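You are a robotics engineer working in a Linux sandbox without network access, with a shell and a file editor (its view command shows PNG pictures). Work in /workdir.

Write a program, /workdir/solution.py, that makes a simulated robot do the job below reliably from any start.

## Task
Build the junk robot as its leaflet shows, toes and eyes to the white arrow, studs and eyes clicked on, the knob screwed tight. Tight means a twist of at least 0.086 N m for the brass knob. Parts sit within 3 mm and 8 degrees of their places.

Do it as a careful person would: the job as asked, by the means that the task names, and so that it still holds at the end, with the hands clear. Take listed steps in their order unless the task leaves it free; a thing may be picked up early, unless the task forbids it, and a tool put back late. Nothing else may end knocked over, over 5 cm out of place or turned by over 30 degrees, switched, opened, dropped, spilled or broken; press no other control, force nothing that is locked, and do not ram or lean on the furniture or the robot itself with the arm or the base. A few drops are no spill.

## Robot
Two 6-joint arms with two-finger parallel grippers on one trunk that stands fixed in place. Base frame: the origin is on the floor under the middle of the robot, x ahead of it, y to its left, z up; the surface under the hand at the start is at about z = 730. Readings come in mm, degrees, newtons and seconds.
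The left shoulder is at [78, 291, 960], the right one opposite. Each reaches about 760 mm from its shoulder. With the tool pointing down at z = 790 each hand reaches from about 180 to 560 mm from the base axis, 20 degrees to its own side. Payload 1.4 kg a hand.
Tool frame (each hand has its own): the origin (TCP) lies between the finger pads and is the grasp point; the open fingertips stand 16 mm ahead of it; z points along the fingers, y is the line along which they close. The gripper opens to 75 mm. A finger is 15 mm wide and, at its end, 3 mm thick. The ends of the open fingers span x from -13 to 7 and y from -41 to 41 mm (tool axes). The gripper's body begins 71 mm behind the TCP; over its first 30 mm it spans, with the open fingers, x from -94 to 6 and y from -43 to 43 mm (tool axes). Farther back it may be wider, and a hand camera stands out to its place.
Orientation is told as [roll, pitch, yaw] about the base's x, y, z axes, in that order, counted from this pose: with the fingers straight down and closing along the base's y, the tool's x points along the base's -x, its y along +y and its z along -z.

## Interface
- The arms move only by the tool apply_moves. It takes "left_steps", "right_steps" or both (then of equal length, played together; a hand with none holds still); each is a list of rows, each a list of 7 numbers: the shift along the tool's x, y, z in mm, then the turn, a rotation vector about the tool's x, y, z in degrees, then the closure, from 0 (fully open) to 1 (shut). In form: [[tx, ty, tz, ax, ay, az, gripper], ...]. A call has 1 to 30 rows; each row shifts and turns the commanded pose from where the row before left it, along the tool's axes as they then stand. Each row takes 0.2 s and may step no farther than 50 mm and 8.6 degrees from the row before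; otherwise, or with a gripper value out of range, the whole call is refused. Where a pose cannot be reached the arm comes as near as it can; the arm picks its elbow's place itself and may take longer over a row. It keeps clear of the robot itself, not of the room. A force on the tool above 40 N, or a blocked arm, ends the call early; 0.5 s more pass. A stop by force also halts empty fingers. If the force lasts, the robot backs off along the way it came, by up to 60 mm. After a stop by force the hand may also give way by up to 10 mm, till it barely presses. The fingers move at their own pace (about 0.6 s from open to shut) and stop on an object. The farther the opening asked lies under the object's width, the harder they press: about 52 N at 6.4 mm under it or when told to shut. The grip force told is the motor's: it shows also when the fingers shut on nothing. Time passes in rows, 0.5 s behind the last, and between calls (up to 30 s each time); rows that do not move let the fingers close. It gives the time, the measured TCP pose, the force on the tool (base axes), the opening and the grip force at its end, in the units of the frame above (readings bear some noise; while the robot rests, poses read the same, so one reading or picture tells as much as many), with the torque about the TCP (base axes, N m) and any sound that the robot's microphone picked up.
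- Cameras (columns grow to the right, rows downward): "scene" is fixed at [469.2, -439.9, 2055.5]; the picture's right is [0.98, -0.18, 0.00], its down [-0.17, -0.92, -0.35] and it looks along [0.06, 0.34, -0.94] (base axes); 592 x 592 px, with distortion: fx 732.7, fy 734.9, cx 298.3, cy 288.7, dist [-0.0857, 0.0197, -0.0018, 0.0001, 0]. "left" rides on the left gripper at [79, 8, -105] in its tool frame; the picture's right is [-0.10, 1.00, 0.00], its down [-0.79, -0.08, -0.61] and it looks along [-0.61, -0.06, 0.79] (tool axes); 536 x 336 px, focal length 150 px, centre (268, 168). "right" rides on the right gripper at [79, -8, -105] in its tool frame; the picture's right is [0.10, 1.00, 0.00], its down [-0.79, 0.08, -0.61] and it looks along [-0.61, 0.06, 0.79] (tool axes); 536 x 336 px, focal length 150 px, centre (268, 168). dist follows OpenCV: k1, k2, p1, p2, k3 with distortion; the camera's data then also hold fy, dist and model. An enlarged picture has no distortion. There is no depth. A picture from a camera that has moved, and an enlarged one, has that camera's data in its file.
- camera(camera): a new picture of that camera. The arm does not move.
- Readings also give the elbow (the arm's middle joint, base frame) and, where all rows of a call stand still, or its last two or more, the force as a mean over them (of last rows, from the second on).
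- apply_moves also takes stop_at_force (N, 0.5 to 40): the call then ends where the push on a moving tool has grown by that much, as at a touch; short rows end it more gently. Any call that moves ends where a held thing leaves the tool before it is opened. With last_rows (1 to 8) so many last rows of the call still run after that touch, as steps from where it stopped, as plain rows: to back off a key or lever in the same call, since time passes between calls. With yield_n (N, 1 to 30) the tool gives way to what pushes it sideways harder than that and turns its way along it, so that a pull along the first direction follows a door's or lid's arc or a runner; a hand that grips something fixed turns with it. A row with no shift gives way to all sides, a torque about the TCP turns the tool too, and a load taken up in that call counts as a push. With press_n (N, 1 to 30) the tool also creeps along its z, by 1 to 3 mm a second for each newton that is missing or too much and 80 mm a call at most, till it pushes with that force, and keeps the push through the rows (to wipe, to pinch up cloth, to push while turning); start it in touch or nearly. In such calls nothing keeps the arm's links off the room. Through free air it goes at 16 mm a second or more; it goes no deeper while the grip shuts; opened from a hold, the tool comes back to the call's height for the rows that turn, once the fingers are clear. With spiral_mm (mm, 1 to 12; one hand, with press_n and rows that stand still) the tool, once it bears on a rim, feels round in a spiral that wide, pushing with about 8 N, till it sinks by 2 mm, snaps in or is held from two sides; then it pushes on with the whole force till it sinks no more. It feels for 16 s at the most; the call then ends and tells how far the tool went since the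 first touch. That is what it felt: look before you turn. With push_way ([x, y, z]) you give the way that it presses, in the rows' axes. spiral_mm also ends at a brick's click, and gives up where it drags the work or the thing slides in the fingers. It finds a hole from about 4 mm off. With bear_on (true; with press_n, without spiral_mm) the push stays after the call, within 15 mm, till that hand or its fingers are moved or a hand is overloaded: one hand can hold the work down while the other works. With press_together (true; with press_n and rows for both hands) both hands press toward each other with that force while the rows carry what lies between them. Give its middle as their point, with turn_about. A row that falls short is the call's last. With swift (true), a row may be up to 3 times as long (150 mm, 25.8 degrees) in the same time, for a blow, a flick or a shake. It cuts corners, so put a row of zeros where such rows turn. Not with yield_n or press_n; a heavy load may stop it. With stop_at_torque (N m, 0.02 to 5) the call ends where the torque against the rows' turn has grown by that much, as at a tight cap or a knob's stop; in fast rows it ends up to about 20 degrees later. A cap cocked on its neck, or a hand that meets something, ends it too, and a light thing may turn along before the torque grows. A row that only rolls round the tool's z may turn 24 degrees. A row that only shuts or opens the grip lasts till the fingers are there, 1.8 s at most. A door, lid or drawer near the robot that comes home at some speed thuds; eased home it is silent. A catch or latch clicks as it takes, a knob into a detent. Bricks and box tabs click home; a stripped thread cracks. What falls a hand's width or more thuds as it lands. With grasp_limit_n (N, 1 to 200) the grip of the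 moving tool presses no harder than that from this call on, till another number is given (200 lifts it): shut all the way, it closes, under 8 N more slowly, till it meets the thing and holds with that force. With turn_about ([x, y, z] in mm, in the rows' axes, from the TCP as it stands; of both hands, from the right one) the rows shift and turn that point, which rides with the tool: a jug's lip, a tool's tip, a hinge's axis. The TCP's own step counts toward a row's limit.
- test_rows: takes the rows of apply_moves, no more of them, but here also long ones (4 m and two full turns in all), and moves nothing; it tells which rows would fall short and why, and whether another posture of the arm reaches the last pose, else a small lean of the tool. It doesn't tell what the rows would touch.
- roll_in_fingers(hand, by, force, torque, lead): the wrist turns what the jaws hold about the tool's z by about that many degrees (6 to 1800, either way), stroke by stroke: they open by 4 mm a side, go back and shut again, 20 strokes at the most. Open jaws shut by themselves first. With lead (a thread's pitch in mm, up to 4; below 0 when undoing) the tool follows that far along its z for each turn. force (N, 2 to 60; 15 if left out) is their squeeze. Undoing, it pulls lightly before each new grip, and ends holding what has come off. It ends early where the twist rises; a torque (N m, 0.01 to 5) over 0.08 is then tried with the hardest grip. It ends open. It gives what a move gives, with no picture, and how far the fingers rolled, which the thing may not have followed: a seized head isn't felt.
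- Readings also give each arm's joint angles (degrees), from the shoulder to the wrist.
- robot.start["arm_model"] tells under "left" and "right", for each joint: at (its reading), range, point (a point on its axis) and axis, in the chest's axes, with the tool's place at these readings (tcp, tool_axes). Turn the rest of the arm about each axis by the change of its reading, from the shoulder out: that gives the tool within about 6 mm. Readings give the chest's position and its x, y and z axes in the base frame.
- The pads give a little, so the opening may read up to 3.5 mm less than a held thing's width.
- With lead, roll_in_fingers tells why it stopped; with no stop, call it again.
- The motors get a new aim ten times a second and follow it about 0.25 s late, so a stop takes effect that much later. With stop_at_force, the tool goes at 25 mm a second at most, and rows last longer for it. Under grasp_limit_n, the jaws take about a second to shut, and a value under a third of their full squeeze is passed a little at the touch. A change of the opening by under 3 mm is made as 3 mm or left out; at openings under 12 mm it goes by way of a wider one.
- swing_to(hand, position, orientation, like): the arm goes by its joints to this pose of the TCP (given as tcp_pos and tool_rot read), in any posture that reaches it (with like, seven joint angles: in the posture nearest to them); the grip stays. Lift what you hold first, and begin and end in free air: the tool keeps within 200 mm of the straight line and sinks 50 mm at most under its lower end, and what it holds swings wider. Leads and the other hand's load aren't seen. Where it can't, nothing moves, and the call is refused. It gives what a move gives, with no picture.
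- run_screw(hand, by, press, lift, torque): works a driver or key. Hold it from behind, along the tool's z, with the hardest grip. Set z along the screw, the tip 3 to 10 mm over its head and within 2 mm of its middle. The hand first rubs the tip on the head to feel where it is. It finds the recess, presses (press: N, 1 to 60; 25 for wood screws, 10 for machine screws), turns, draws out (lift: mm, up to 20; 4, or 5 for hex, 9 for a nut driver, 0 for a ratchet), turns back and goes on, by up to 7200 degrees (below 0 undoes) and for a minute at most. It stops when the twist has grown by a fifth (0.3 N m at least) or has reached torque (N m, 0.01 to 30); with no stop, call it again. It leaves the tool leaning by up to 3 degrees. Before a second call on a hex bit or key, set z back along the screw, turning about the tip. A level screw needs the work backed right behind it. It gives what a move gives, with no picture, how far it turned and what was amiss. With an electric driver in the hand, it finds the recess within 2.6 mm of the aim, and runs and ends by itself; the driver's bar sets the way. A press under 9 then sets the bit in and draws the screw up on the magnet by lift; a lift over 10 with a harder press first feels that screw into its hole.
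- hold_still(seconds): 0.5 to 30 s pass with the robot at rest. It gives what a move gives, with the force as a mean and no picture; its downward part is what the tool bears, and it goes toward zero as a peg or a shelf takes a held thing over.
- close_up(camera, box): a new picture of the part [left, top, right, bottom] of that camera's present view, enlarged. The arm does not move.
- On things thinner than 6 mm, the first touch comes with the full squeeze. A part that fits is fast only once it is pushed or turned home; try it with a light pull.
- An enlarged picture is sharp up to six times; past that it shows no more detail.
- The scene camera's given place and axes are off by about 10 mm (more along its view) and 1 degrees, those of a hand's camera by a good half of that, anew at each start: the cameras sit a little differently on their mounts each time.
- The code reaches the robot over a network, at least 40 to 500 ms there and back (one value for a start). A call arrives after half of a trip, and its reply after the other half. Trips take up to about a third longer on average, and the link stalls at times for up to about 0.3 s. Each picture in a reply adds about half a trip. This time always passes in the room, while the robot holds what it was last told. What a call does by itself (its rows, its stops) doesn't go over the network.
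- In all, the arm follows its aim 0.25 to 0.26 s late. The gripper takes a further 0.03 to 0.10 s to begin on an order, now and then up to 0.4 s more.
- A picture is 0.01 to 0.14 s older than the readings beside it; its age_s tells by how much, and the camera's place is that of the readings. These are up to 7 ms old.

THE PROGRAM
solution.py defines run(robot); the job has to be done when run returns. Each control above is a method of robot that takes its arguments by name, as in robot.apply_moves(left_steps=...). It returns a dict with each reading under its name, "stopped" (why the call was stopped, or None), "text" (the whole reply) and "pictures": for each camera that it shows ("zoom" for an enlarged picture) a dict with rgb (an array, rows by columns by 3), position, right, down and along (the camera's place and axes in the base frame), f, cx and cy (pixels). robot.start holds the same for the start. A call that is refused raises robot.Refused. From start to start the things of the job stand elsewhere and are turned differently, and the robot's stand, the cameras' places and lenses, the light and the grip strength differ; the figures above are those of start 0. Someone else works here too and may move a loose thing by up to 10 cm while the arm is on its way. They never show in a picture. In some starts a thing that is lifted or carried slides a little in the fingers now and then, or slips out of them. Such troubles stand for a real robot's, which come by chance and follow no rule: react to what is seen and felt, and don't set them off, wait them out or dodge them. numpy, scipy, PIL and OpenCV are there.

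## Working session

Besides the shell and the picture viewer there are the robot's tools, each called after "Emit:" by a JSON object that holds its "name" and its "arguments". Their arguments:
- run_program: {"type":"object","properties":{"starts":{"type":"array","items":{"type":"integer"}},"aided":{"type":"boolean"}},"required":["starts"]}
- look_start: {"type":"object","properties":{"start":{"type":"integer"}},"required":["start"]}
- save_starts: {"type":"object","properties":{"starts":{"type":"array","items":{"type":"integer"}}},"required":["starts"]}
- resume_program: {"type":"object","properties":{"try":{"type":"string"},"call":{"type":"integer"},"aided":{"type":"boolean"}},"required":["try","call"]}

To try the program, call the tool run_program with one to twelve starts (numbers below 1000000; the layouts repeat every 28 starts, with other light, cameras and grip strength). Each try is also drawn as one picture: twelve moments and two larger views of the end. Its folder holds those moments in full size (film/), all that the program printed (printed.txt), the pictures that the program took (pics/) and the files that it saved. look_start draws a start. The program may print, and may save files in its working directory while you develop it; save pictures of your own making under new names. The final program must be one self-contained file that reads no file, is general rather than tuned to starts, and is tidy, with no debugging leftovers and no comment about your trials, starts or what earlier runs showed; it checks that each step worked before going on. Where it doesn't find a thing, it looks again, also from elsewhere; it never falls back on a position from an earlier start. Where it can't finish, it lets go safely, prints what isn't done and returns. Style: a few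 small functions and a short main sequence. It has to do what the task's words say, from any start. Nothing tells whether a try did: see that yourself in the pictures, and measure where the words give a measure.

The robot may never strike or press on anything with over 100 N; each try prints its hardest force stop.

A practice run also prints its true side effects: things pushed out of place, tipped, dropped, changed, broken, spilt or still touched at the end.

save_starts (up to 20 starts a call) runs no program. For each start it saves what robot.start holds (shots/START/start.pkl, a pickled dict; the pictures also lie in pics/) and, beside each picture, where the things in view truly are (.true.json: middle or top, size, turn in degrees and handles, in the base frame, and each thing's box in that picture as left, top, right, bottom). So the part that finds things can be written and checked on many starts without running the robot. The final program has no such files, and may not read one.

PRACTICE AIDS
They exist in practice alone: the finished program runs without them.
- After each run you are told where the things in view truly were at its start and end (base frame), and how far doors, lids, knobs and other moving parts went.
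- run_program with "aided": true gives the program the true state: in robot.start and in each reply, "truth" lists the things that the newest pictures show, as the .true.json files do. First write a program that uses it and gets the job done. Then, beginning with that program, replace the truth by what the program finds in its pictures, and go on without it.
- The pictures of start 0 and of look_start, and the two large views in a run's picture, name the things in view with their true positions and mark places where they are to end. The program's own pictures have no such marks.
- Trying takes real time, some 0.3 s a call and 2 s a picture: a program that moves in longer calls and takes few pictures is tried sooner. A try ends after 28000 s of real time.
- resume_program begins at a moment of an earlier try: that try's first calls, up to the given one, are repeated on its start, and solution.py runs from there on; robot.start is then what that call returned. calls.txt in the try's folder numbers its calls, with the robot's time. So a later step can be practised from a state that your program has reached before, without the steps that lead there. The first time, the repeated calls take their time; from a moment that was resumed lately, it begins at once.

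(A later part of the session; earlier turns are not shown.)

```bash
cd /workdir/dev; cat src/9a_plan.py src/9d_job.py
```

```text
# ---------------------------------------------------------------- choosing grips

FRONT = rot(X * np.pi / 2)


class Seat:
    """Where a part belongs: on which host, at what pose there, and how far its peg stands out from that."""

    def __init__(self, kind, host, place, peg, R=EYE):
        self.kind, self.host, self.local, self.peg = kind, host, pose(R, place), peg
        self.level, self.part, self.fast, self.pressed = R[2, 2] < 0.5, None, False, False
        self.turns = [(pose(rot(Z * spin * DEG)) @ about(kind.centre, Y * flip), 0 if kind.plain else abs(spin) / 140)
                      for spin in range(-kind.swing, kind.swing + 1, 15) for flip in (0, np.pi)[:1 + kind.ends_alike]]

    def at(self, out=0.0):
        """The part's pose when it is so far out along the peg."""
        return self.host.T @ self.local @ shift(Z * out)

    def from_tip(self, part):
        """Where a part's hole is, seen from the tip of the peg."""
        return apply(inv(self.at(self.peg)), part.T[:3, 3])


class Grip:
    """One way for an arm to take a part: the tool's pose in the part's frame, and the width there."""

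    def __init__(self, arm, local, width):
        self.arm, self.local, self.width = arm, local, width


def tool_on(point, bearing, lean):
    """The tool's pose, in a part's frame, for taking it at a point."""
    R = rot(Z * (bearing + 90) * DEG) @ rot(-Y * lean * DEG) @ DOWN
    return pose(R, point - R @ [3 * -R[2, 0] - 0.5, 0, 11 if point[2] < 15 else 6])


@cache
def catalogue(kind):
    """All grips on a kind of part: tool poses, widths, and a number shared by those that differ only by its symmetry."""
    def closes_freely(T):
        return clearance(fingers(T, width + 1) + [Body(HAND, T)], part, 1) > 0 and clearance(fingers(T, width + 8), part, 3) > 2.2

    entries, part = [], [Body(kind, np.eye(4))]
    for point, width, bearings, *tilt in kind.grips:
        tilt = about(np.array(point), Y * sum(tilt) * DEG)
        for bearing in [0] if bearings is ALL_ROUND else np.r_[bearings, np.add(bearings, 180)]:
            for lean in np.arange(-180, 180, 7.5):
                tools = (tilt @ shift(Z * up) @ tool_on(point, bearing, lean) for up in np.arange(0, 4, 0.7))
                tool = next(filter(closes_freely, tools), None)
                spins = () if tool is None else np.arange(0, 360, 15) * DEG if bearings is ALL_ROUND else [0]
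                entries += [(pose(rot(Z * spin)) @ tool, width, len(entries) + n * (not kind.plain))
                            for n, spin in enumerate(spins)]
    return [np.array(column) for column in zip(*entries)]


class Chances:
    """What each grip of the catalogue costs each arm on a part that lies at T, leaving aside what is around it."""

    def __init__(self, cell, kind, T):
        self.arms, self.T, (self.tools, self.widths, _) = cell.arms, T, catalogue(kind)
        upward = T[2] @ self.tools
        i = np.flatnonzero((abs(upward[:, 1]) < 0.55) & (upward[:, 2] < -0.45))
        tools, spans = T @ self.tools[i], np.ones((len(i), 1, 3))
        spans[:, 0, 1] = self.widths[i] / 2 + 7
        tips = box((-7, 6), (-1, 1), (16,)) * spans @ tools[:, :3, :3].swapaxes(1, 2) + tools[:, None, :3, 3]
        self.lifts, self.costs = np.zeros(len(upward)), np.full((2, len(upward)), np.inf, np.float32)
        self.lifts[i] = lifts = (ground(cell, tips) + 1.8 - tips[..., 2]).max(1, initial=0)
        tools[:, 2, 3] += lifts
        for costs, arm in zip(self.costs, cell.arms):
            costs[i] = (0.7 * arm.strain(tools) + 0.3 * arm.strain(shift(Z * 25) @ tools)
                        + 1.2 * (1 + tools[:, 2, 2]) + abs(tools[:, 2, 1]) + np.where(lifts < 5, 0.1 * lifts, np.inf))
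        self.costs = (self.costs + 0.3 * (self.widths != self.widths[0])).ravel()

    def grip(self, n):
        side, n = divmod(n, len(self.tools))
        return Grip(self.arms[side], shift(self.T[2, :3] * self.lifts[n]) @ self.tools[n], self.widths[n])

    def ranked(self):
        return [(self.costs[n], self.grip(n)) for n in np.argsort(self.costs)[:np.isfinite(self.costs).sum()]]


def room(cell, grip, T, part, spare):
    """The clearance of an arm that has a part at T between its fingers, with spare mm of opening."""
    bodies = grip.arm.bodies(grip.arm.solve(T @ grip.local), grip.width + spare, False)
    return clearance(bodies, cell.obstacles(grip.arm, part), 9)


def crowding(cell, grip, T, part):
    """How unwelcome a grip is for what lies around it."""
    gaps = []
    for height in (0, 8, 25):
        gaps.append(room(cell, grip, shift(Z * height) @ T, part, 12))
        if gaps[-1] < len(gaps):
            return np.inf
    return 0.15 * (9 - gaps[1])


def seat_costs(arm, tools, seat):
    """What it costs an arm to seat a part with each of its turns and each of these grips, leaving aside what is around."""
    turns, extra = map(np.array, zip(*seat.turns))
    tip, tools = seat.at(seat.peg + 12), turns[:, None] @ tools
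    askew = np.arcsin(unit(tip[:3, 3] - arm.shoulder) @ tip[:3, 2])
    strains = arm.strain(tip @ tools.reshape(-1, 4, 4)).reshape(tools.shape[:2])
    return strains + 2 * (1 + tools[..., 2, 2]) ** 2 + 4 * askew ** 2 + extra[:, None] + norm(tools[..., :2, 3]) ** 2 / 1000


def mountings(cell, grip, part, seat):
    """The cheapest way to seat a part held so: cost, the part's turn on the seat, and how far out it is let go."""
    best, costs = (np.inf, None, None), seat_costs(grip.arm, grip.local, seat)[:, 0]
    fall = np.clip(seat.peg - 20, 0, 40)
    for n in np.argsort(costs):
        if costs[n] >= min(best[0], 5):
            break
        turn, reached, least = seat.turns[n][0], np.inf, np.inf
        for out in [*np.linspace(seat.peg + 12, 6, int(seat.peg / 15) + 2), 0]:
            T = seat.at(out) @ turn
            if leeway(grip.arm.solve(T @ grip.local)) < 0 or (gap := room(cell, grip, T, part, 6)) < (3 if out and fall else 0.5):
                break
            reached, least = out, min(least, gap) if out else least
        cost = costs[n] + (reached / 30 if fall else 3 * np.exp(-least / 2.5))
        if reached <= fall and cost < best[0]:
            best = cost, turn, reached
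    return best


def awkwardness(cell, part, T):
    """How bad a place is for a part: far from both shoulders, close to the trunk or close to other things."""
    body = Body(part.shape, T)
    far = min(norm((body.centre - arm.shoulder)[:2]) for arm in cell.arms)
    cramped = 30 - clearance([body], cell.resting(part), 30) + 0.4 * max(0, 150 - norm((body.centre - cell.stand.centre)[:2]))
    return max(far - 520, 0) / 30 + max(310 - body.centre[0], 0) / 20 + cramped / 15 + on_edge(cell, body)


def free_places(cell, part, rests=None, most=250):
    """Poses in which a part could be laid on the board, clear of the others; upright, unless other rests are given."""
    kind, places, others = part.shape, [], cell.resting(part)
    rests = rests or [EYE, DOWN][:1 + kind.ends_alike]
    for _ in range(10 * most):
        R = rot(Z * RANDOM.uniform(0, 2 * np.pi)) @ rests[RANDOM.integers(len(rests))]
        spot = apply(cell.board.T, [*RANDOM.uniform(-1, 1, 2) * (BOARD.pieces[0].half[:2] - min(kind.radius, 45) - 8), 0])
        T = pose(R, spot - R @ kind.centre * [1, 1, 0] - Z * (kind.corners @ R[2]).min())
        if norm((spot - cell.stand.centre)[:2]) > 110 and clearance([Body(kind, T)], others) > 14:
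            places.append(T)
        if len(places) == most:
            break
    return places


def cheapest_chain(steps, finish):
    """The cheapest (place, grip) pairs that lead from place 0 to a finish: take, lay down, take, and so on."""
    levels = [finish]
    for _ in range(2 * (len(steps) > 1)):
        levels.append((steps[1:] + (steps[1:] + levels[-1]).min(1)[:, None]).min(0) + 0.8)
    hops = np.argmin([(steps[0] + level).min() for level in levels])
    chain = [(0, np.argmin(steps[0] + levels[hops]))]
    for level in levels[:hops][::-1]:
        place = 1 + np.argmin(steps[1:, chain[-1][1]] + (steps[1:] + level).min(1))
        chain += [(place, chain[-1][1]), (place, np.argmin(steps[place] + level))]
    return chain


def way_to_seat(cell, part, seat, places):
    """The cost of bringing a part to its seat, the first grip, and where that lays it down (None: on the seat)."""
    chances, (tools, _, sorts) = [Chances(cell, part.shape, T) for T in [part.T] + places], catalogue(part.shape)
    steps, sorts = np.float32([c.costs for c in chances]), np.r_[sorts, sorts + len(sorts)]
    finish = np.float32([seat_costs(arm, tools, seat).min(0) for arm in cell.arms]).ravel()
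    best, checked = (9.0, None, None), set()

    def cost():
        return sum(steps[pair] for pair in chain) + 0.4 * (len(chain) - 1) + finish[last]

    for attempt in range(400):
        chain = cheapest_chain(steps, finish)
        last = chain[-1][1]
        if cost() > best[0] - 0.1 - 0.005 * attempt:
            break
        for place, n in set(chain) - checked:
            extra = crowding(cell, chances[place].grip(n), chances[place].T, part)
            steps[place, n] += extra
            steps[place] += min(extra, 0.1) * (place > 0)
        if sorts[last] not in checked:
            finish[sorts == sorts[last]] = mountings(cell, chances[chain[-1][0]].grip(last), part, seat)[0]
        checked |= {*chain, sorts[last]}
        if cost() < best[0]:
            best = cost(), chances[0].grip(chain[0][1]), chances[chain[1][0]].T if len(chain) > 1 else None
    return best


def way_to_right(cell, part):
    """The cost, the grip and the place for laying a toppled part down as upright as may be; from there it settles by itself."""
    kind, tilt = part.shape, part.shape.tilt(part.T)
    turns = [rot(axis * by * DEG) for axis in (Y, X)[:2 - kind.plain] for by in range(-180, 180, 15)]
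    places = free_places(cell, part, [R for R in turns if 55 * DEG < tilt - kind.tilt(R) < 125 * DEG] + [EYE] * int(tilt < 1), 700)
    here, there = Chances(cell, kind, part.T), [Chances(cell, kind, T) for T in places]
    costs = here.costs + [c.costs + 2.5 * kind.tilt(c.T) + awkwardness(cell, part, c.T) / 2 for c in there]
    at_start = cache(lambda n: crowding(cell, here.grip(n), part.T, part))
    for place, n in zip(*np.unravel_index(np.argsort(costs, axis=None)[:min(np.isfinite(costs).sum(), 20000)], costs.shape)):
        if at_start(n) < np.inf and crowding(cell, here.grip(n), shift(Z) @ places[place], part) < np.inf:
            return 3 + kind.tilt(places[place]), here.grip(n), places[place]
    return 9.0, None, None


def next_move(cell, seat):
    """Which part to take, by which grip (None: it has to be brought near first), and where to lay it for a new grip."""
    loose = [part for part in cell.loose(seat.kind) if part.sure]
    if not loose:
        raise Trouble(f"no {seat.kind.name} is in sight")
    plans = [(*way_to_seat(cell, part, seat, []), part) for part in loose]
    for part in loose * int(min(plan[0] - plan[3].regrips for plan in plans) > 2.2):
        plans.append((*way_to_seat(cell, part, seat, free_places(cell, part)), part))
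        if seat.kind.tilt(part.T) > 50 * DEG and min(plan[0] for plan in plans) > 4:
            plans.append((*way_to_right(cell, part), part))
    cost, grip, T, part = min(plans, key=lambda plan: (plan[0], awkwardness(cell, plan[3], plan[3].T)))
    log("  plan", cost)
    return part, grip, T


def way_aside(cell, part, holds, rests=None):
    """The best of these grips (with their costs) for laying a part down in easy reach, and where; or None twice."""
    places = np.array(free_places(cell, part, rests))
    bad = np.array([awkwardness(cell, part, T) + max(T[0, 3] + 60 - cell.stand.T[0, 3], 0) / 150 for T in places])
    bad += angle(places[:, :3, 0], cell.stand.T[:3, 0]) / 2 * (part.shape is HEAD)
    bad += 9 * (norm(places[:, :3, 3] - part.T[:3, 3]) < 80) * (not part.carrier)
    costs = np.array([cost + bad + grip.arm.strain(places @ grip.local) for cost, grip in holds])
    for n in np.argsort(costs, axis=None)[:min(np.isfinite(costs).sum(), 300)]:
        grip, T = holds[n // len(places)][1], places[n % len(places)]
        if crowding(cell, grip, shift(Z * 2 * bool(part.carrier)) @ T, part) < 0.8:
            return grip, T
    return None, None


def free_grips(cell, part, most):
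    """Some grips, with their costs, that take a part where it lies."""
    found = []
    for cost, grip in Chances(cell, part.shape, part.T).ranked():
        cost += crowding(cell, grip, part.T, part) if len(found) < most else np.inf
        found += [(cost, grip)] * int(cost < np.inf)
    return found


def good_pulls(cell, part):
    """Shifts that would slide a part to a better place, with their costs, the best first."""
    now, pulls, others = awkwardness(cell, part, part.T), [], cell.resting(part)
    gap, level = clearance([part], others, 3), ground(cell, apply(part.T, part.shape.corners)).max()
    for _ in range(250):
        pull = rot(Z * RANDOM.uniform(0, 2 * np.pi)) @ X * RANDOM.uniform(20, 130)
        way = [Body(part.shape, shift(step) @ part.T) for step in np.linspace(pull / 8, pull, 8)]
        levels = ground(cell, np.array([body.centre for body in way]))
        beyond = (abs(apply(inv(cell.board.T), way[-1].centre)[:2]) - BOARD.pieces[0].half[:2]).max()
        cost = awkwardness(cell, part, way[-1].T) + norm(pull) / 150 + (levels.min() < level)
        if cost < now - 0.1 and levels.max() <= level and beyond < 45:
            pulls.append((cost + 2 * (clearance(way, others, 3) < gap - 1), pull))
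    return sorted(pulls, key=lambda p: p[0])


def fingertip_on(arm, top, lean):
    """A pose, drawn at random, in which the shut fingers stand on a point and lean by so many degrees."""
    corners, (aside, roll) = box((-6.5, 5.5), (-2.5, 2.5), (16,)), RANDOM.uniform(-1, 1, 2)
    R = rot(Z * (heading(top - arm.shoulder) + 0.4 * aside)) @ rot(-Y * lean * DEG) @ DOWN @ rot(Z * 1.5 * roll)
    return pose(R, top - R @ corners[np.argmin(corners @ R[2])])


def tip_room(cell, arm, T, part):
    """The clearance of an arm whose shut fingers are at T, apart from the part that they touch."""
    q = arm.solve(T)
    return clearance(arm.bodies(q, 0.1), cell.obstacles(arm, part), 10) if leeway(q) > DEG else 0


def best_drag(cell, part):
    """An arm, a tool pose and a shift by which a fingertip, set on a part, draws it to a better place; or None."""
    def free(arm, T):
        return tip_room(cell, arm, T, part) > 3

    skin, starts = apply(part.T, part.shape.skin[:, :3]), []
    for point in apply(part.T, [handle[0] for handle in part.shape.grips]):
        top = np.r_[point[:2], skin[norm((skin - point)[:, :2]) < 6, 2].max()]
        for arm in cell.arms * 150:
            T = fingertip_on(arm, top, np.interp(norm((top - arm.shoulder)[:2]), [400, 740], [0, 64]) + RANDOM.uniform(-10, 10))
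            starts += [(arm, T)] * int(free(arm, T) and free(arm, shift(Z * 22) @ T))
    trials = [(cost + arm.strain(T) + arm.strain(shift(pull) @ T), arm, T, pull)
              for cost, pull in good_pulls(cell, part)[:40] for arm, T in starts]
    for _, arm, T, pull in sorted(trials, key=lambda t: t[0]):
        if all(free(arm, shift(step) @ T) for step in np.linspace(pull, pull / 5, 5)):
            return arm, T, pull
    return None


def handy_grips(cell, kind):
    """The usual grips on a kind of part that can take it somewhere on the bare board."""
    spots = RANDOM.uniform(-1, 1, (150, 3)) * [220, 135, 0]
    chances = [Chances(cell, kind, cell.board.T @ pose(rot(Z * RANDOM.uniform(0, 2 * np.pi)), spot)) for spot in spots]
    costs, (_, widths, sorts), grips = np.array([c.costs for c in chances]), catalogue(kind), {}
    for n in np.argsort(costs.min(0))[:(costs.min(0) < 1.2).sum()]:
        place, sort = chances[costs[:, n].argmin()], (n // len(sorts), sorts[n % len(sorts)])
        grip = place.grip(n)
        if sort not in grips and grip.width == widths[0]:
            if clearance(grip.arm.hand(place.T @ grip.local, grip.width), cell.fixed, 1) >= 1:
                grips[sort] = grip
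    return list(grips.values())


def best_turn(cell, seat):
    """By how much to turn the stand so that an arm works well at a seat."""
    stand, start, best = cell.stand, cell.stand.T, (np.inf, 0)
    grips, senses = handy_grips(cell, seat.kind), {-1, 0, 1}
    for turn in sorted(np.arange(-260, 270, 10) * DEG, key=abs):
        stand.T, bother = start @ pose(rot(Z * turn)), 0.4 * (turn != 0) + 0.25 * abs(turn)
        if bother + 0.4 > best[0] or turn and len(free_grips(cell, stand, 2)) < 2:
            senses.discard(np.sign(turn))
        if np.sign(turn) in senses:
            grips.sort(key=lambda grip: seat_costs(grip.arm, grip.local, seat).min())
            costs = sorted(min(mountings(cell, grip, None, seat)[0], 4) for grip in grips[:12])
            best = min(best, (bother + np.mean(costs[:4]), turn))
    stand.T = start
    log("  best turn", best[0], best[1] / DEG)
    return best[1]


def free_turn(cell, grip, part, wanted):
    """How much of a wanted turn about its own axis a grip can give a part."""
    start, reached = part.T, 0
    for turn in np.linspace(0, wanted, int(abs(wanted) / (8 * DEG)) + 2):
        part.T = start @ pose(rot(Z * turn))
        if leeway(grip.arm.solve(part.T @ grip.local)) < 3 * DEG or room(cell, grip, part.T, part, 14) < 2.5:
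            break
        reached = turn
    part.T = start
    return reached


def turning_grip(cell, part, wanted):
    """The grip that turns a part most of the wanted way, and how far that is."""
    trials = [(cost + 3 * abs(wanted - turn), grip, turn) for cost, grip in Chances(cell, part.shape, part.T).ranked()
              if (turn := free_turn(cell, grip, part, wanted))]
    if not trials:
        raise Trouble(f"no grip turns the {part.shape.name}")
    return min(trials, key=lambda t: t[0])[1:]


def viewpoint(cell, arm, point, across, screens, work=()):
    """The worth of the best posture for seeing a point, square to a direction (None: from above), and that posture."""
    spots, obstacles = point + 7 * np.vstack([EYE, -EYE[:2], 0 * X]), [*cell.obstacles(arm), *work]
    best = -np.inf, None
    for n in range(1500):
        if n > 300 and best[1] is not None:
            break
        bearing = heading(point - arm.shoulder) + RANDOM.uniform(-1.2, 1.2)
        aside = rot(Z * bearing) @ Y * RANDOM.uniform(-90, 90)
        q = aiming(arm, point + aside, RANDOM.uniform(150, 300), bearing, RANDOM.uniform(-10, 95) * DEG,
                   RANDOM.uniform(5, 35) * DEG) if n else arm.q
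        camera = arm.tool(q) @ arm.mount
        if n and leeway(q) < 0 or min(arm.tool(q)[2, 3], camera[2, 3]) < BOARD_LEVEL + (65 if n else 55):
            continue
        sight = point - camera[:3, 3]
        square = -unit(sight)[2] if across is None else np.sin(angle(sight, across))
        worth = min(square, 0.85) - norm(sight) / 400 - (0.2 + 0.15 * arm.strain(arm.tool(q)) if n else 0)
        if worth + 1 > best[0] and angle(sight, camera[:3, 2]) < 40 * DEG:
            worth += visible(camera[:3, 3], spots, screens + arm.bodies(q)).mean()
            if worth > best[0] and clearance(arm.bodies(q), obstacles, 20) >= (20 if n else 13):
                best = worth, q
    return best


def watching(cell, worker, postures, point):
    """The posture in which the other arm's camera sees, from another side, a point that an arm works at."""
    own = point - (worker.tool(postures[0]) @ worker.mount)[:3, 3]
    work, screens = [b for q in postures for b in worker.whole(q)], cell.resting() + worker.bodies(postures[0], laden=False)
    q = viewpoint(cell, cell.other(worker), point, own, screens, work)[1]
    if q is None:
        raise Trouble("no place from which to watch")
    return q


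def leaflet(cell):
    """The seats, in the leaflet's order."""
    stand, tin, head = cell.stand, cell.tin, cell.head
    return [*[Seat(kind, stand, (x, 0, z), 98.2 - z) for kind, z in ((SHOE, 16), (REEL, 28), (CHINA, 60)) for x in (-19, 19)],
            Seat(TIN, stand, (0, 0, 74), 24.2),
            *[Seat(STUD, tin, (x, 0, 70), 7) for x in (-29, 29)],
            Seat(COG, tin, (0, -22, 42), 15, FRONT),
            *[Seat(LIMB, tin, (37 * s, 0, 49), 20, rot(Z * s * np.pi / 2) @ FRONT) for s in (-1, 1)],
            Seat(COLLAR, tin, (0, 0, 70), 94.4), Seat(HEAD, tin, (0, 0, 82), 82.4),
            *[Seat(EYEBALL, head, (x, -18, 23), 7, FRONT) for x in (12.5, -12.5)],
            *[Seat(kind, tin, (0, 0, z), 164.4 - z) for kind, z in ((DOME, 118), (BLUE, 140), (KNOB, 154))]]


def get_ready(cell):
    """Find the board, learn how the cameras and the arms are off, and find the parts."""
    find_board(cell)
    for arm in cell.arms:
        arm.resync()
        measure_mount(arm)
    persist(cell, park)
    align_scene(cell)
    for arm in cell.arms:
        persist(cell, calibrate, arm)
    persist(cell, look_round, [part.shape for part in cell.parts])


def persist(cell, step, *arguments):
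    """Try a step until it has worked, shunning the postures in which it failed."""
    for arm in cell.arms:
        arm.mishaps = []
    for _ in range(np.clip(cell.patience, 2, 8)):
        try:
            free_hands(cell)
            return step(cell, *arguments)
        except Trouble as trouble:
            print(f"Trying again: {trouble}")
            cell.changed, cell.patience = True, cell.patience - 1
            for arm in cell.arms:
                arm.mishaps.append(arm.q)
    raise Trouble("too many mishaps")


def agenda(seats):
    """The seats in order; those whose parts may have shifted meanwhile come up again."""
    head, knob = next(seat for seat in seats if seat.kind is HEAD), seats[-1]
    return seats[:-3] + [head] + seats[-3:] + [head, knob] + [seat for seat in seats if seat.kind in (COG, LIMB)]


def run(robot):
    cell = Cell(robot)
    steps = agenda(cell.seats)
    try:
        get_ready(cell)
        while steps:
            persist(cell, mount, steps[0])
            steps.pop(0)
        print("The junk robot is built.")
    except Trouble as trouble:
        print(f"Giving up ({trouble}). Not done:", ", ".join(seat.kind.name for seat in cell.seats if seat in steps))
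    with suppress(Trouble):
        persist(cell, park)
```

```bash
cd /workdir/dev; cat src/9b_skill.py
```

```text
# ---------------------------------------------------------------- handling parts

SLIPS = [(), (-3, 0), (3, 0), (-7, 0), (7, 0), (0, -12), (0, 12), (0, -24), (0, 24)]


def locate_hand(cell, arm, point):
    """Correct an arm's pose, and that of the work, on what its camera sees around a point."""
    view, marks = arm.camera.view(point, 130), [cell.board] + cell.resting()
    play = {part: doubt for part, doubt in ((cell.stand, flat(0.5, 1)), (cell.head, flat(0.01, 3))) if part in cell.built()}
    fit([view], marks, {arm.camera: spread(1.2, 0.3)} | play, cell.screens(), (8, 4, 3))
    arm.believe_camera()
    snap("hand", cell, [view], marks)
    notice_changes(cell, view)


def look_at(cell, point, radius, part=None, earlier=()):
    """A picture of a place by the hand that sees it best, from another side than an earlier one. Its camera is a copy."""
    across = point - earlier[0].camera.T[:3, 3] if earlier else part.T[:3, 2] if part and part.carrier else None
    screens = cell.resting(part) + [cell.board]
    choices = [(*viewpoint(cell, arm, point, across, screens + other.bodies(), other.whole()), arm)
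               for arm, other in (cell.arms, cell.arms[::-1])]
    _, q, arm = max(choices, key=lambda c: c[0])
    if q is None:
        raise Blocked("a part lies where no hand can look at it")
    travel(cell, arm, q)
    locate_hand(cell, arm, point)
    view = arm.camera.view(point, radius)
    view.camera = copy(view.camera)
    return view


def identify(cell, views, guess):
    """The score and the posed kind of part that best explain what two pictures show where a guess lies."""
    def refined(body):
        second = copy(views[1])
        second.camera = copy(second.camera)
        for doubt, reaches in ((1, (30, 10, 5)), (0.5, (8, 4, 3))):
            free = {body: doubt * spread(2, 120 / body.shape.radius), second.camera: doubt * spread(0.7, 0.1)}
            score = fit([views[0], second], [body], free, screens, reaches)[0]
        return score * (0.6 + 0.4 * colour_match([views[0], second], body, screens)), body

    screens = cell.resting() + [cell.board]
    alike = [k for k in dict.fromkeys(p.shape for p in cell.parts if not p.carrier) if 0.6 < k.radius / guess.shape.radius < 1.6]
    rivals = [body for _, body in proposals(cell, views[0], alike, screens) if overlap(body, guess)]
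    trials = [refined(body) for body in rivals + [copy(guess)]]
    for attempt in range(50):
        trials.sort(key=lambda t: -t[0])
        if trials[0][0] > 0.7 - 0.006 * attempt:
            break
        body = copy(trials[RANDOM.integers(min(3, len(trials)))][1])
        flip = [0 * X, X, Y, Z][attempt % 4] * np.pi
        body.T = body.T @ about(body.shape.centre, flip) @ about(body.shape.centre, RANDOM.normal(0, 0.25, 3))
        trials.append(refined(body))
    log("  tried", attempt, [(b.shape.name[-4:], round(float(s), 2), int(angle(b.T[:3, 2], Z) / DEG)) for s, b in trials[:12:2]])
    return max(trials, key=lambda t: t[0])


def examine(cell, part):
    """Look at a part from two sides to settle how it lies, and whether it is what it was taken for."""
    guess, views = Body(part.shape, part.T), []
    for _ in range(2):
        part.T = guess.T
        views.append(look_at(cell, guess.centre, 1.3 * part.shape.radius + 14, part, views))
    part.T = None
    score, body = identify(cell, views, guess)
    log("examined", part.shape.name, score, body.centre, body.centre - guess.centre)
    snap("exam", cell, views, [body])
    if score < 0.36 or body.shape is not part.shape:
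        cell.phantoms.append(guess)
    if score >= 0.36:
        turn_right_way(views, body, cell.resting())
        part = min((p for p in [part, *cell.parts] if p.shape is body.shape and not p.carrier), key=lambda p: (p.T is not None, p.sure))
        part.T, part.sure = levelled(cell, body), True


def levelled(cell, body):
    """A body's pose, laid flat on the ground if it is nearly so."""
    up = body.T[:3, 2] * np.sign(body.T[2, 2])
    T = about(body.centre, np.cross(up, Z)) @ body.T
    points = apply(T, body.shape.corners)
    drop = (ground(cell, points) - points[:, 2]).max()
    return shift(Z * drop) @ T if angle(up, Z) < 3.5 * DEG and abs(drop) < 4 else body.T


def look_round(cell, wanted):
    """Bring what is known of the loose parts up to date, searching with the hands while a wanted kind is missing."""
    park(cell)
    view, cell.phantoms = survey(cell), []
    notice_changes(cell, view)
    spots = [[x, y, 0] for y in (-110, 70, -200) for x in (-240, -80, 80, 240)]
    for spot in apply(cell.board.T, spots + RANDOM.uniform(-30, 30, (12, 3)) * [1, 1, 0]):
        for _ in range(4):
            recognise(cell, view)
            for part in cell.loose():
                if part.T is not None and not part.sure:
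                    with suppress(Blocked):
                        examine(cell, part)
        cell.changed = False
        if not any(p.T is None and p.shape in wanted for p in cell.parts):
            return
        view = look_at(cell, spot, 110)


def measure(cell, arm, part, doubt):
    """Correct a resting part's pose, and the hand's own, on the hand's picture of it."""
    if part.T is None:
        raise Trouble(f"the {part.shape.name} has been moved")
    before, turn, bodies = part.T, doubt * min(50 / part.shape.radius, 2), [part]
    free = {part: flat(doubt, turn) if abs(part.T[2, 2]) > 0.9999 else spread(doubt, turn), arm.camera: spread(0.5, 0.15)}
    if part.carrier:
        free = {part: spread_in(part.T, [0.1, 0.1, 0.7], [0.1, 0.1, 0.01 if part.shape.plain else turn]),
                arm.camera: spread(1.2, 0.3)}
    if part.rides(cell.stand):
        bodies += cell.built(part)
    view = arm.camera.view(part.centre + 40 * Z * (part is cell.stand), part.shape.radius + 10 + 15 * (len(bodies) > 1))
    score = fit([view], bodies, free, cell.screens(), (int(doubt * min(14, 500 / part.shape.radius)) + 4, 6, 3))[0]
    arm.believe_camera()
    log("  sees", score, colour_match([view], part, cell.screens()), twist(before, part.T) / spread(1, 1))
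    snap("see", cell, [view], bodies)
    if score < 0.33:
        part.T, part.sure = before, False
        raise Trouble(f"the {part.shape.name} does not lie as expected")
    if part in cell.loose() and turn_right_way([view], part, cell.screens()):
        raise Trouble(f"the {part.shape.name} lies the other way round")


def reach_for(cell, grip, part):
    """Bring the open fingers round a part."""
    arm = grip.arm
    spare = next((s for s in (24, 18) if room(cell, grip, part.T, None, s + 4) > 1), 12)
    arm.opening = arm.gap = min(grip.width + spare, 75)
    travel(cell, arm, arm.solve(shift(Z * 25) @ part.T @ grip.local))
    locate_hand(cell, arm, part.centre)
    for height, doubt in ((7, 2.0), (0, 0.7)):
        measure(cell, arm, part, doubt)
        arm.go(shift(Z * height) @ part.T @ grip.local, 10, free=height > 0)
    arm.trim(part.T @ grip.local, [Z * 12], Z, 1.2, 0.9)


def pick(cell, grip, part):
    """Take hold of a part."""
    arm = grip.arm
    reach_for(cell, grip, part)
    arm.grip(0, grasp_limit_n=FIRM)
    log("  gap", arm.gap, grip.width, arm.force)
    if abs(arm.gap - grip.width) > 4.5:
        raise Trouble(f"the {part.shape.name} is not between the fingers")
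    arm.held, arm.clicks = part, 0
    part.attach(arm.camera)
    part.T = shift(-arm.T[:3, 1] * (arm.hold @ grip.local)[1, 3]) @ part.T


def check_hold(cell, arm):
    """Measure how the part sits in the fingers."""
    def attempt(slip):
        part.T, doubt = slipped(arm, *slip), 2 if slip else 1
        score = fit([view], [part], {part: slipping(arm, doubt)}, cell.screens(), (20 * doubt, 8 * doubt, 6, 3))[0]
        return score - norm(np.array(slip)) / 400

    part, before = arm.held, arm.held.local
    view = arm.camera.view(part.centre, part.shape.radius + 10)
    score = keep_best([part], attempt, SLIPS, 0.5)
    log("  hold", score, twist(arm.mount @ before, arm.hold) / spread(1, 1))
    snap("hold", cell, [view], [part])
    if score < 0.25 or arm.gap < 2:
        part.local = before
        raise Trouble(f"the {part.shape.name} has slipped")


def slipped(arm, depth=0, swing=0):
    """The held part's pose had it moved as the hand's own camera hardly shows: along its sight, or round between the pads."""
    T = about(apply(arm.T, 11 * Z), arm.T[:3, 1] * swing * DEG) @ arm.held.T
    return shift(depth * unit(T[:3, 3] - arm.camera.T[:3, 3])) @ T


def slipping(arm, doubt):
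    """The spread of a held part's pose: between the pads it slides and swings more easily than across them."""
    return spread_in(arm.T, [1.5, 0.7, 1.5], np.array([2, 3, 2]) * min(1, 40 / arm.held.shape.radius)) * doubt ** 2


def lift(cell, grip, part):
    log("take", part.shape.name, grip.arm.side, "lean", angle(grip.local[:3, 2], -Z) / DEG * np.sign(-grip.local[2, 0]), part.centre)
    pick(cell, grip, part)
    grip.arm.go(shift(Z * 25) @ grip.arm.T, 12)
    check_hold(cell, grip.arm)
    grip.local = inv(grip.arm.hold)


def let_go(cell, arm, carrier=None):
    """Open the fingers as far as there is room."""
    part, gap = arm.held, arm.gap
    part.attach(carrier)
    arm.held = None
    if part is cell.stand:
        part.T = pose(rot(Z * heading(part.T[:, 0])), [*part.T[:2, 3], cell.board.T[2, 3]])
    arm.grip(next((gap + s for s in (18, 12) if clearance(fingers(arm.T, gap + s + 3), cell.resting(part)) > 0), gap + 8))


def withdraw(cell, arm):
    """Draw a hand back into the open."""
    way = escape(arm, arm.q, cell.obstacles(arm) + cell.other(arm).whole())[1:]
    if way:
        arm.glide(way, 10)


def lay_down(cell, arm, T):
    part = arm.held
    travel(cell, arm, arm.solve(shift(Z * 18) @ T @ inv(arm.hold)))
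    locate_hand(cell, arm, part.centre)
    with suppress(Trouble):
        check_hold(cell, arm)
    arm.go(shift(-Z) @ T @ inv(arm.hold), 7, free=False)
    log("  laid", twist(T, part.T) / spread(1, 1), arm.force)
    let_go(cell, arm)
    part.T, part.regrips = shift((part.centre - apply(T, part.shape.centre)) * [1, 1, 0]) @ T, part.regrips + 1
    withdraw(cell, arm)
    if abs(T[2, 2]) > 0.9999:
        measure(cell, arm, part, 2.0)
    else:
        part.sure, cell.changed = False, True


def hover(cell, arm, part, T):
    """Bring the shut fingers to just over a pose in which they stand on a part. Returns that pose, newly measured."""
    arm.opening = arm.gap = 1.0
    travel(cell, arm, arm.solve(shift(Z * 22) @ T))
    before = part.T
    locate_hand(cell, arm, part.centre)
    measure(cell, arm, part, 2.0)
    T = shift(apply(part.T @ inv(before), T[:3, 3]) - T[:3, 3]) @ T
    arm.go(shift(Z * 7) @ T, 8)
    if part.carrier:
        with suppress(Trouble):
            measure(cell, arm, part, 1.0)
    arm.trim(shift(Z * 7) @ T, [Z * 16], Z, 1.2, 6)
    return T


def drag(cell, part, arm, start, pull):
    """Draw a part along under a fingertip, then look where it has got to."""
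    log("drag", part.shape.name, arm.side, start[:3, 3], pull, arm.solve(start) / DEG)
    start = shift(Z * -14) @ hover(cell, arm, part, start)
    arm.go(start, 8, free=False)
    arm.glide([arm.solve(shift(step) @ start) for step in np.linspace(0, pull, 6)], 8, False)
    arm.go(shift(Z * 45) @ arm.T, 12)
    part.T = None
    look_round(cell, [part.shape])


def move_aside(cell, part):
    """Pick a part up and lay it down in easy reach, upright or else as it lies. Returns whether that can be done."""
    holds = free_grips(cell, part, 12)
    for rests in (None, [part.T[:3, :3]]) if holds else ():
        grip, place = way_aside(cell, part, holds, rests)
        if grip:
            lift(cell, grip, part)
            lay_down(cell, grip.arm, place)
            return True
    return False


def bring_near(cell, part):
    """Do one thing that makes a part easier to take: move it, drag it, or clear a neighbour away."""
    if part.regrips < 6 and move_aside(cell, part):
        return
    if way := best_drag(cell, part):
        return drag(cell, part, *way)
    neighbours = sorted(cell.loose(), key=lambda p: norm(p.centre - part.centre) - p.shape.radius)
    if not any(move_aside(cell, p) for p in neighbours[:4] if p is not part and p.sure and p.regrips < 3):
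        raise Trouble(f"the {part.shape.name} is out of reach")


def gather(cell):
    """Bring near those parts that would be out of reach behind the finished robot."""
    for _ in range(10):
        cell.fixed.append(Body(TOWER, cell.stand.T))
        hidden = [p for p in cell.loose() if p is not cell.tin and p.sure and len(free_grips(cell, p, 2)) < 2]
        cell.fixed.pop()
        if not hidden:
            return
        bring_near(cell, min(hidden, key=lambda p: (not free_grips(cell, p, 1), awkwardness(cell, p, p.T))))


def turn_stand(cell, wanted):
    """Slide the stand round on the spot, by the lid of the tin."""
    stand = cell.stand
    for _ in range(6):
        if abs(wanted) < 7 * DEG:
            return
        grip, turn = turning_grip(cell, stand, wanted)
        log("turn stand", grip.arm.side, turn / DEG, wanted / DEG)
        pick(cell, grip, stand)
        arm, start = grip.arm, stand.T
        arm.circle(start[:3, 3], turn, 12)
        let_go(cell, arm)
        measure(cell, arm, stand, 2.5)
        withdraw(cell, arm)
        wanted -= turn + wrap(heading(stand.T[:, 0]) - heading(start[:, 0]) - turn)
    raise Trouble("the stand does not turn")
```

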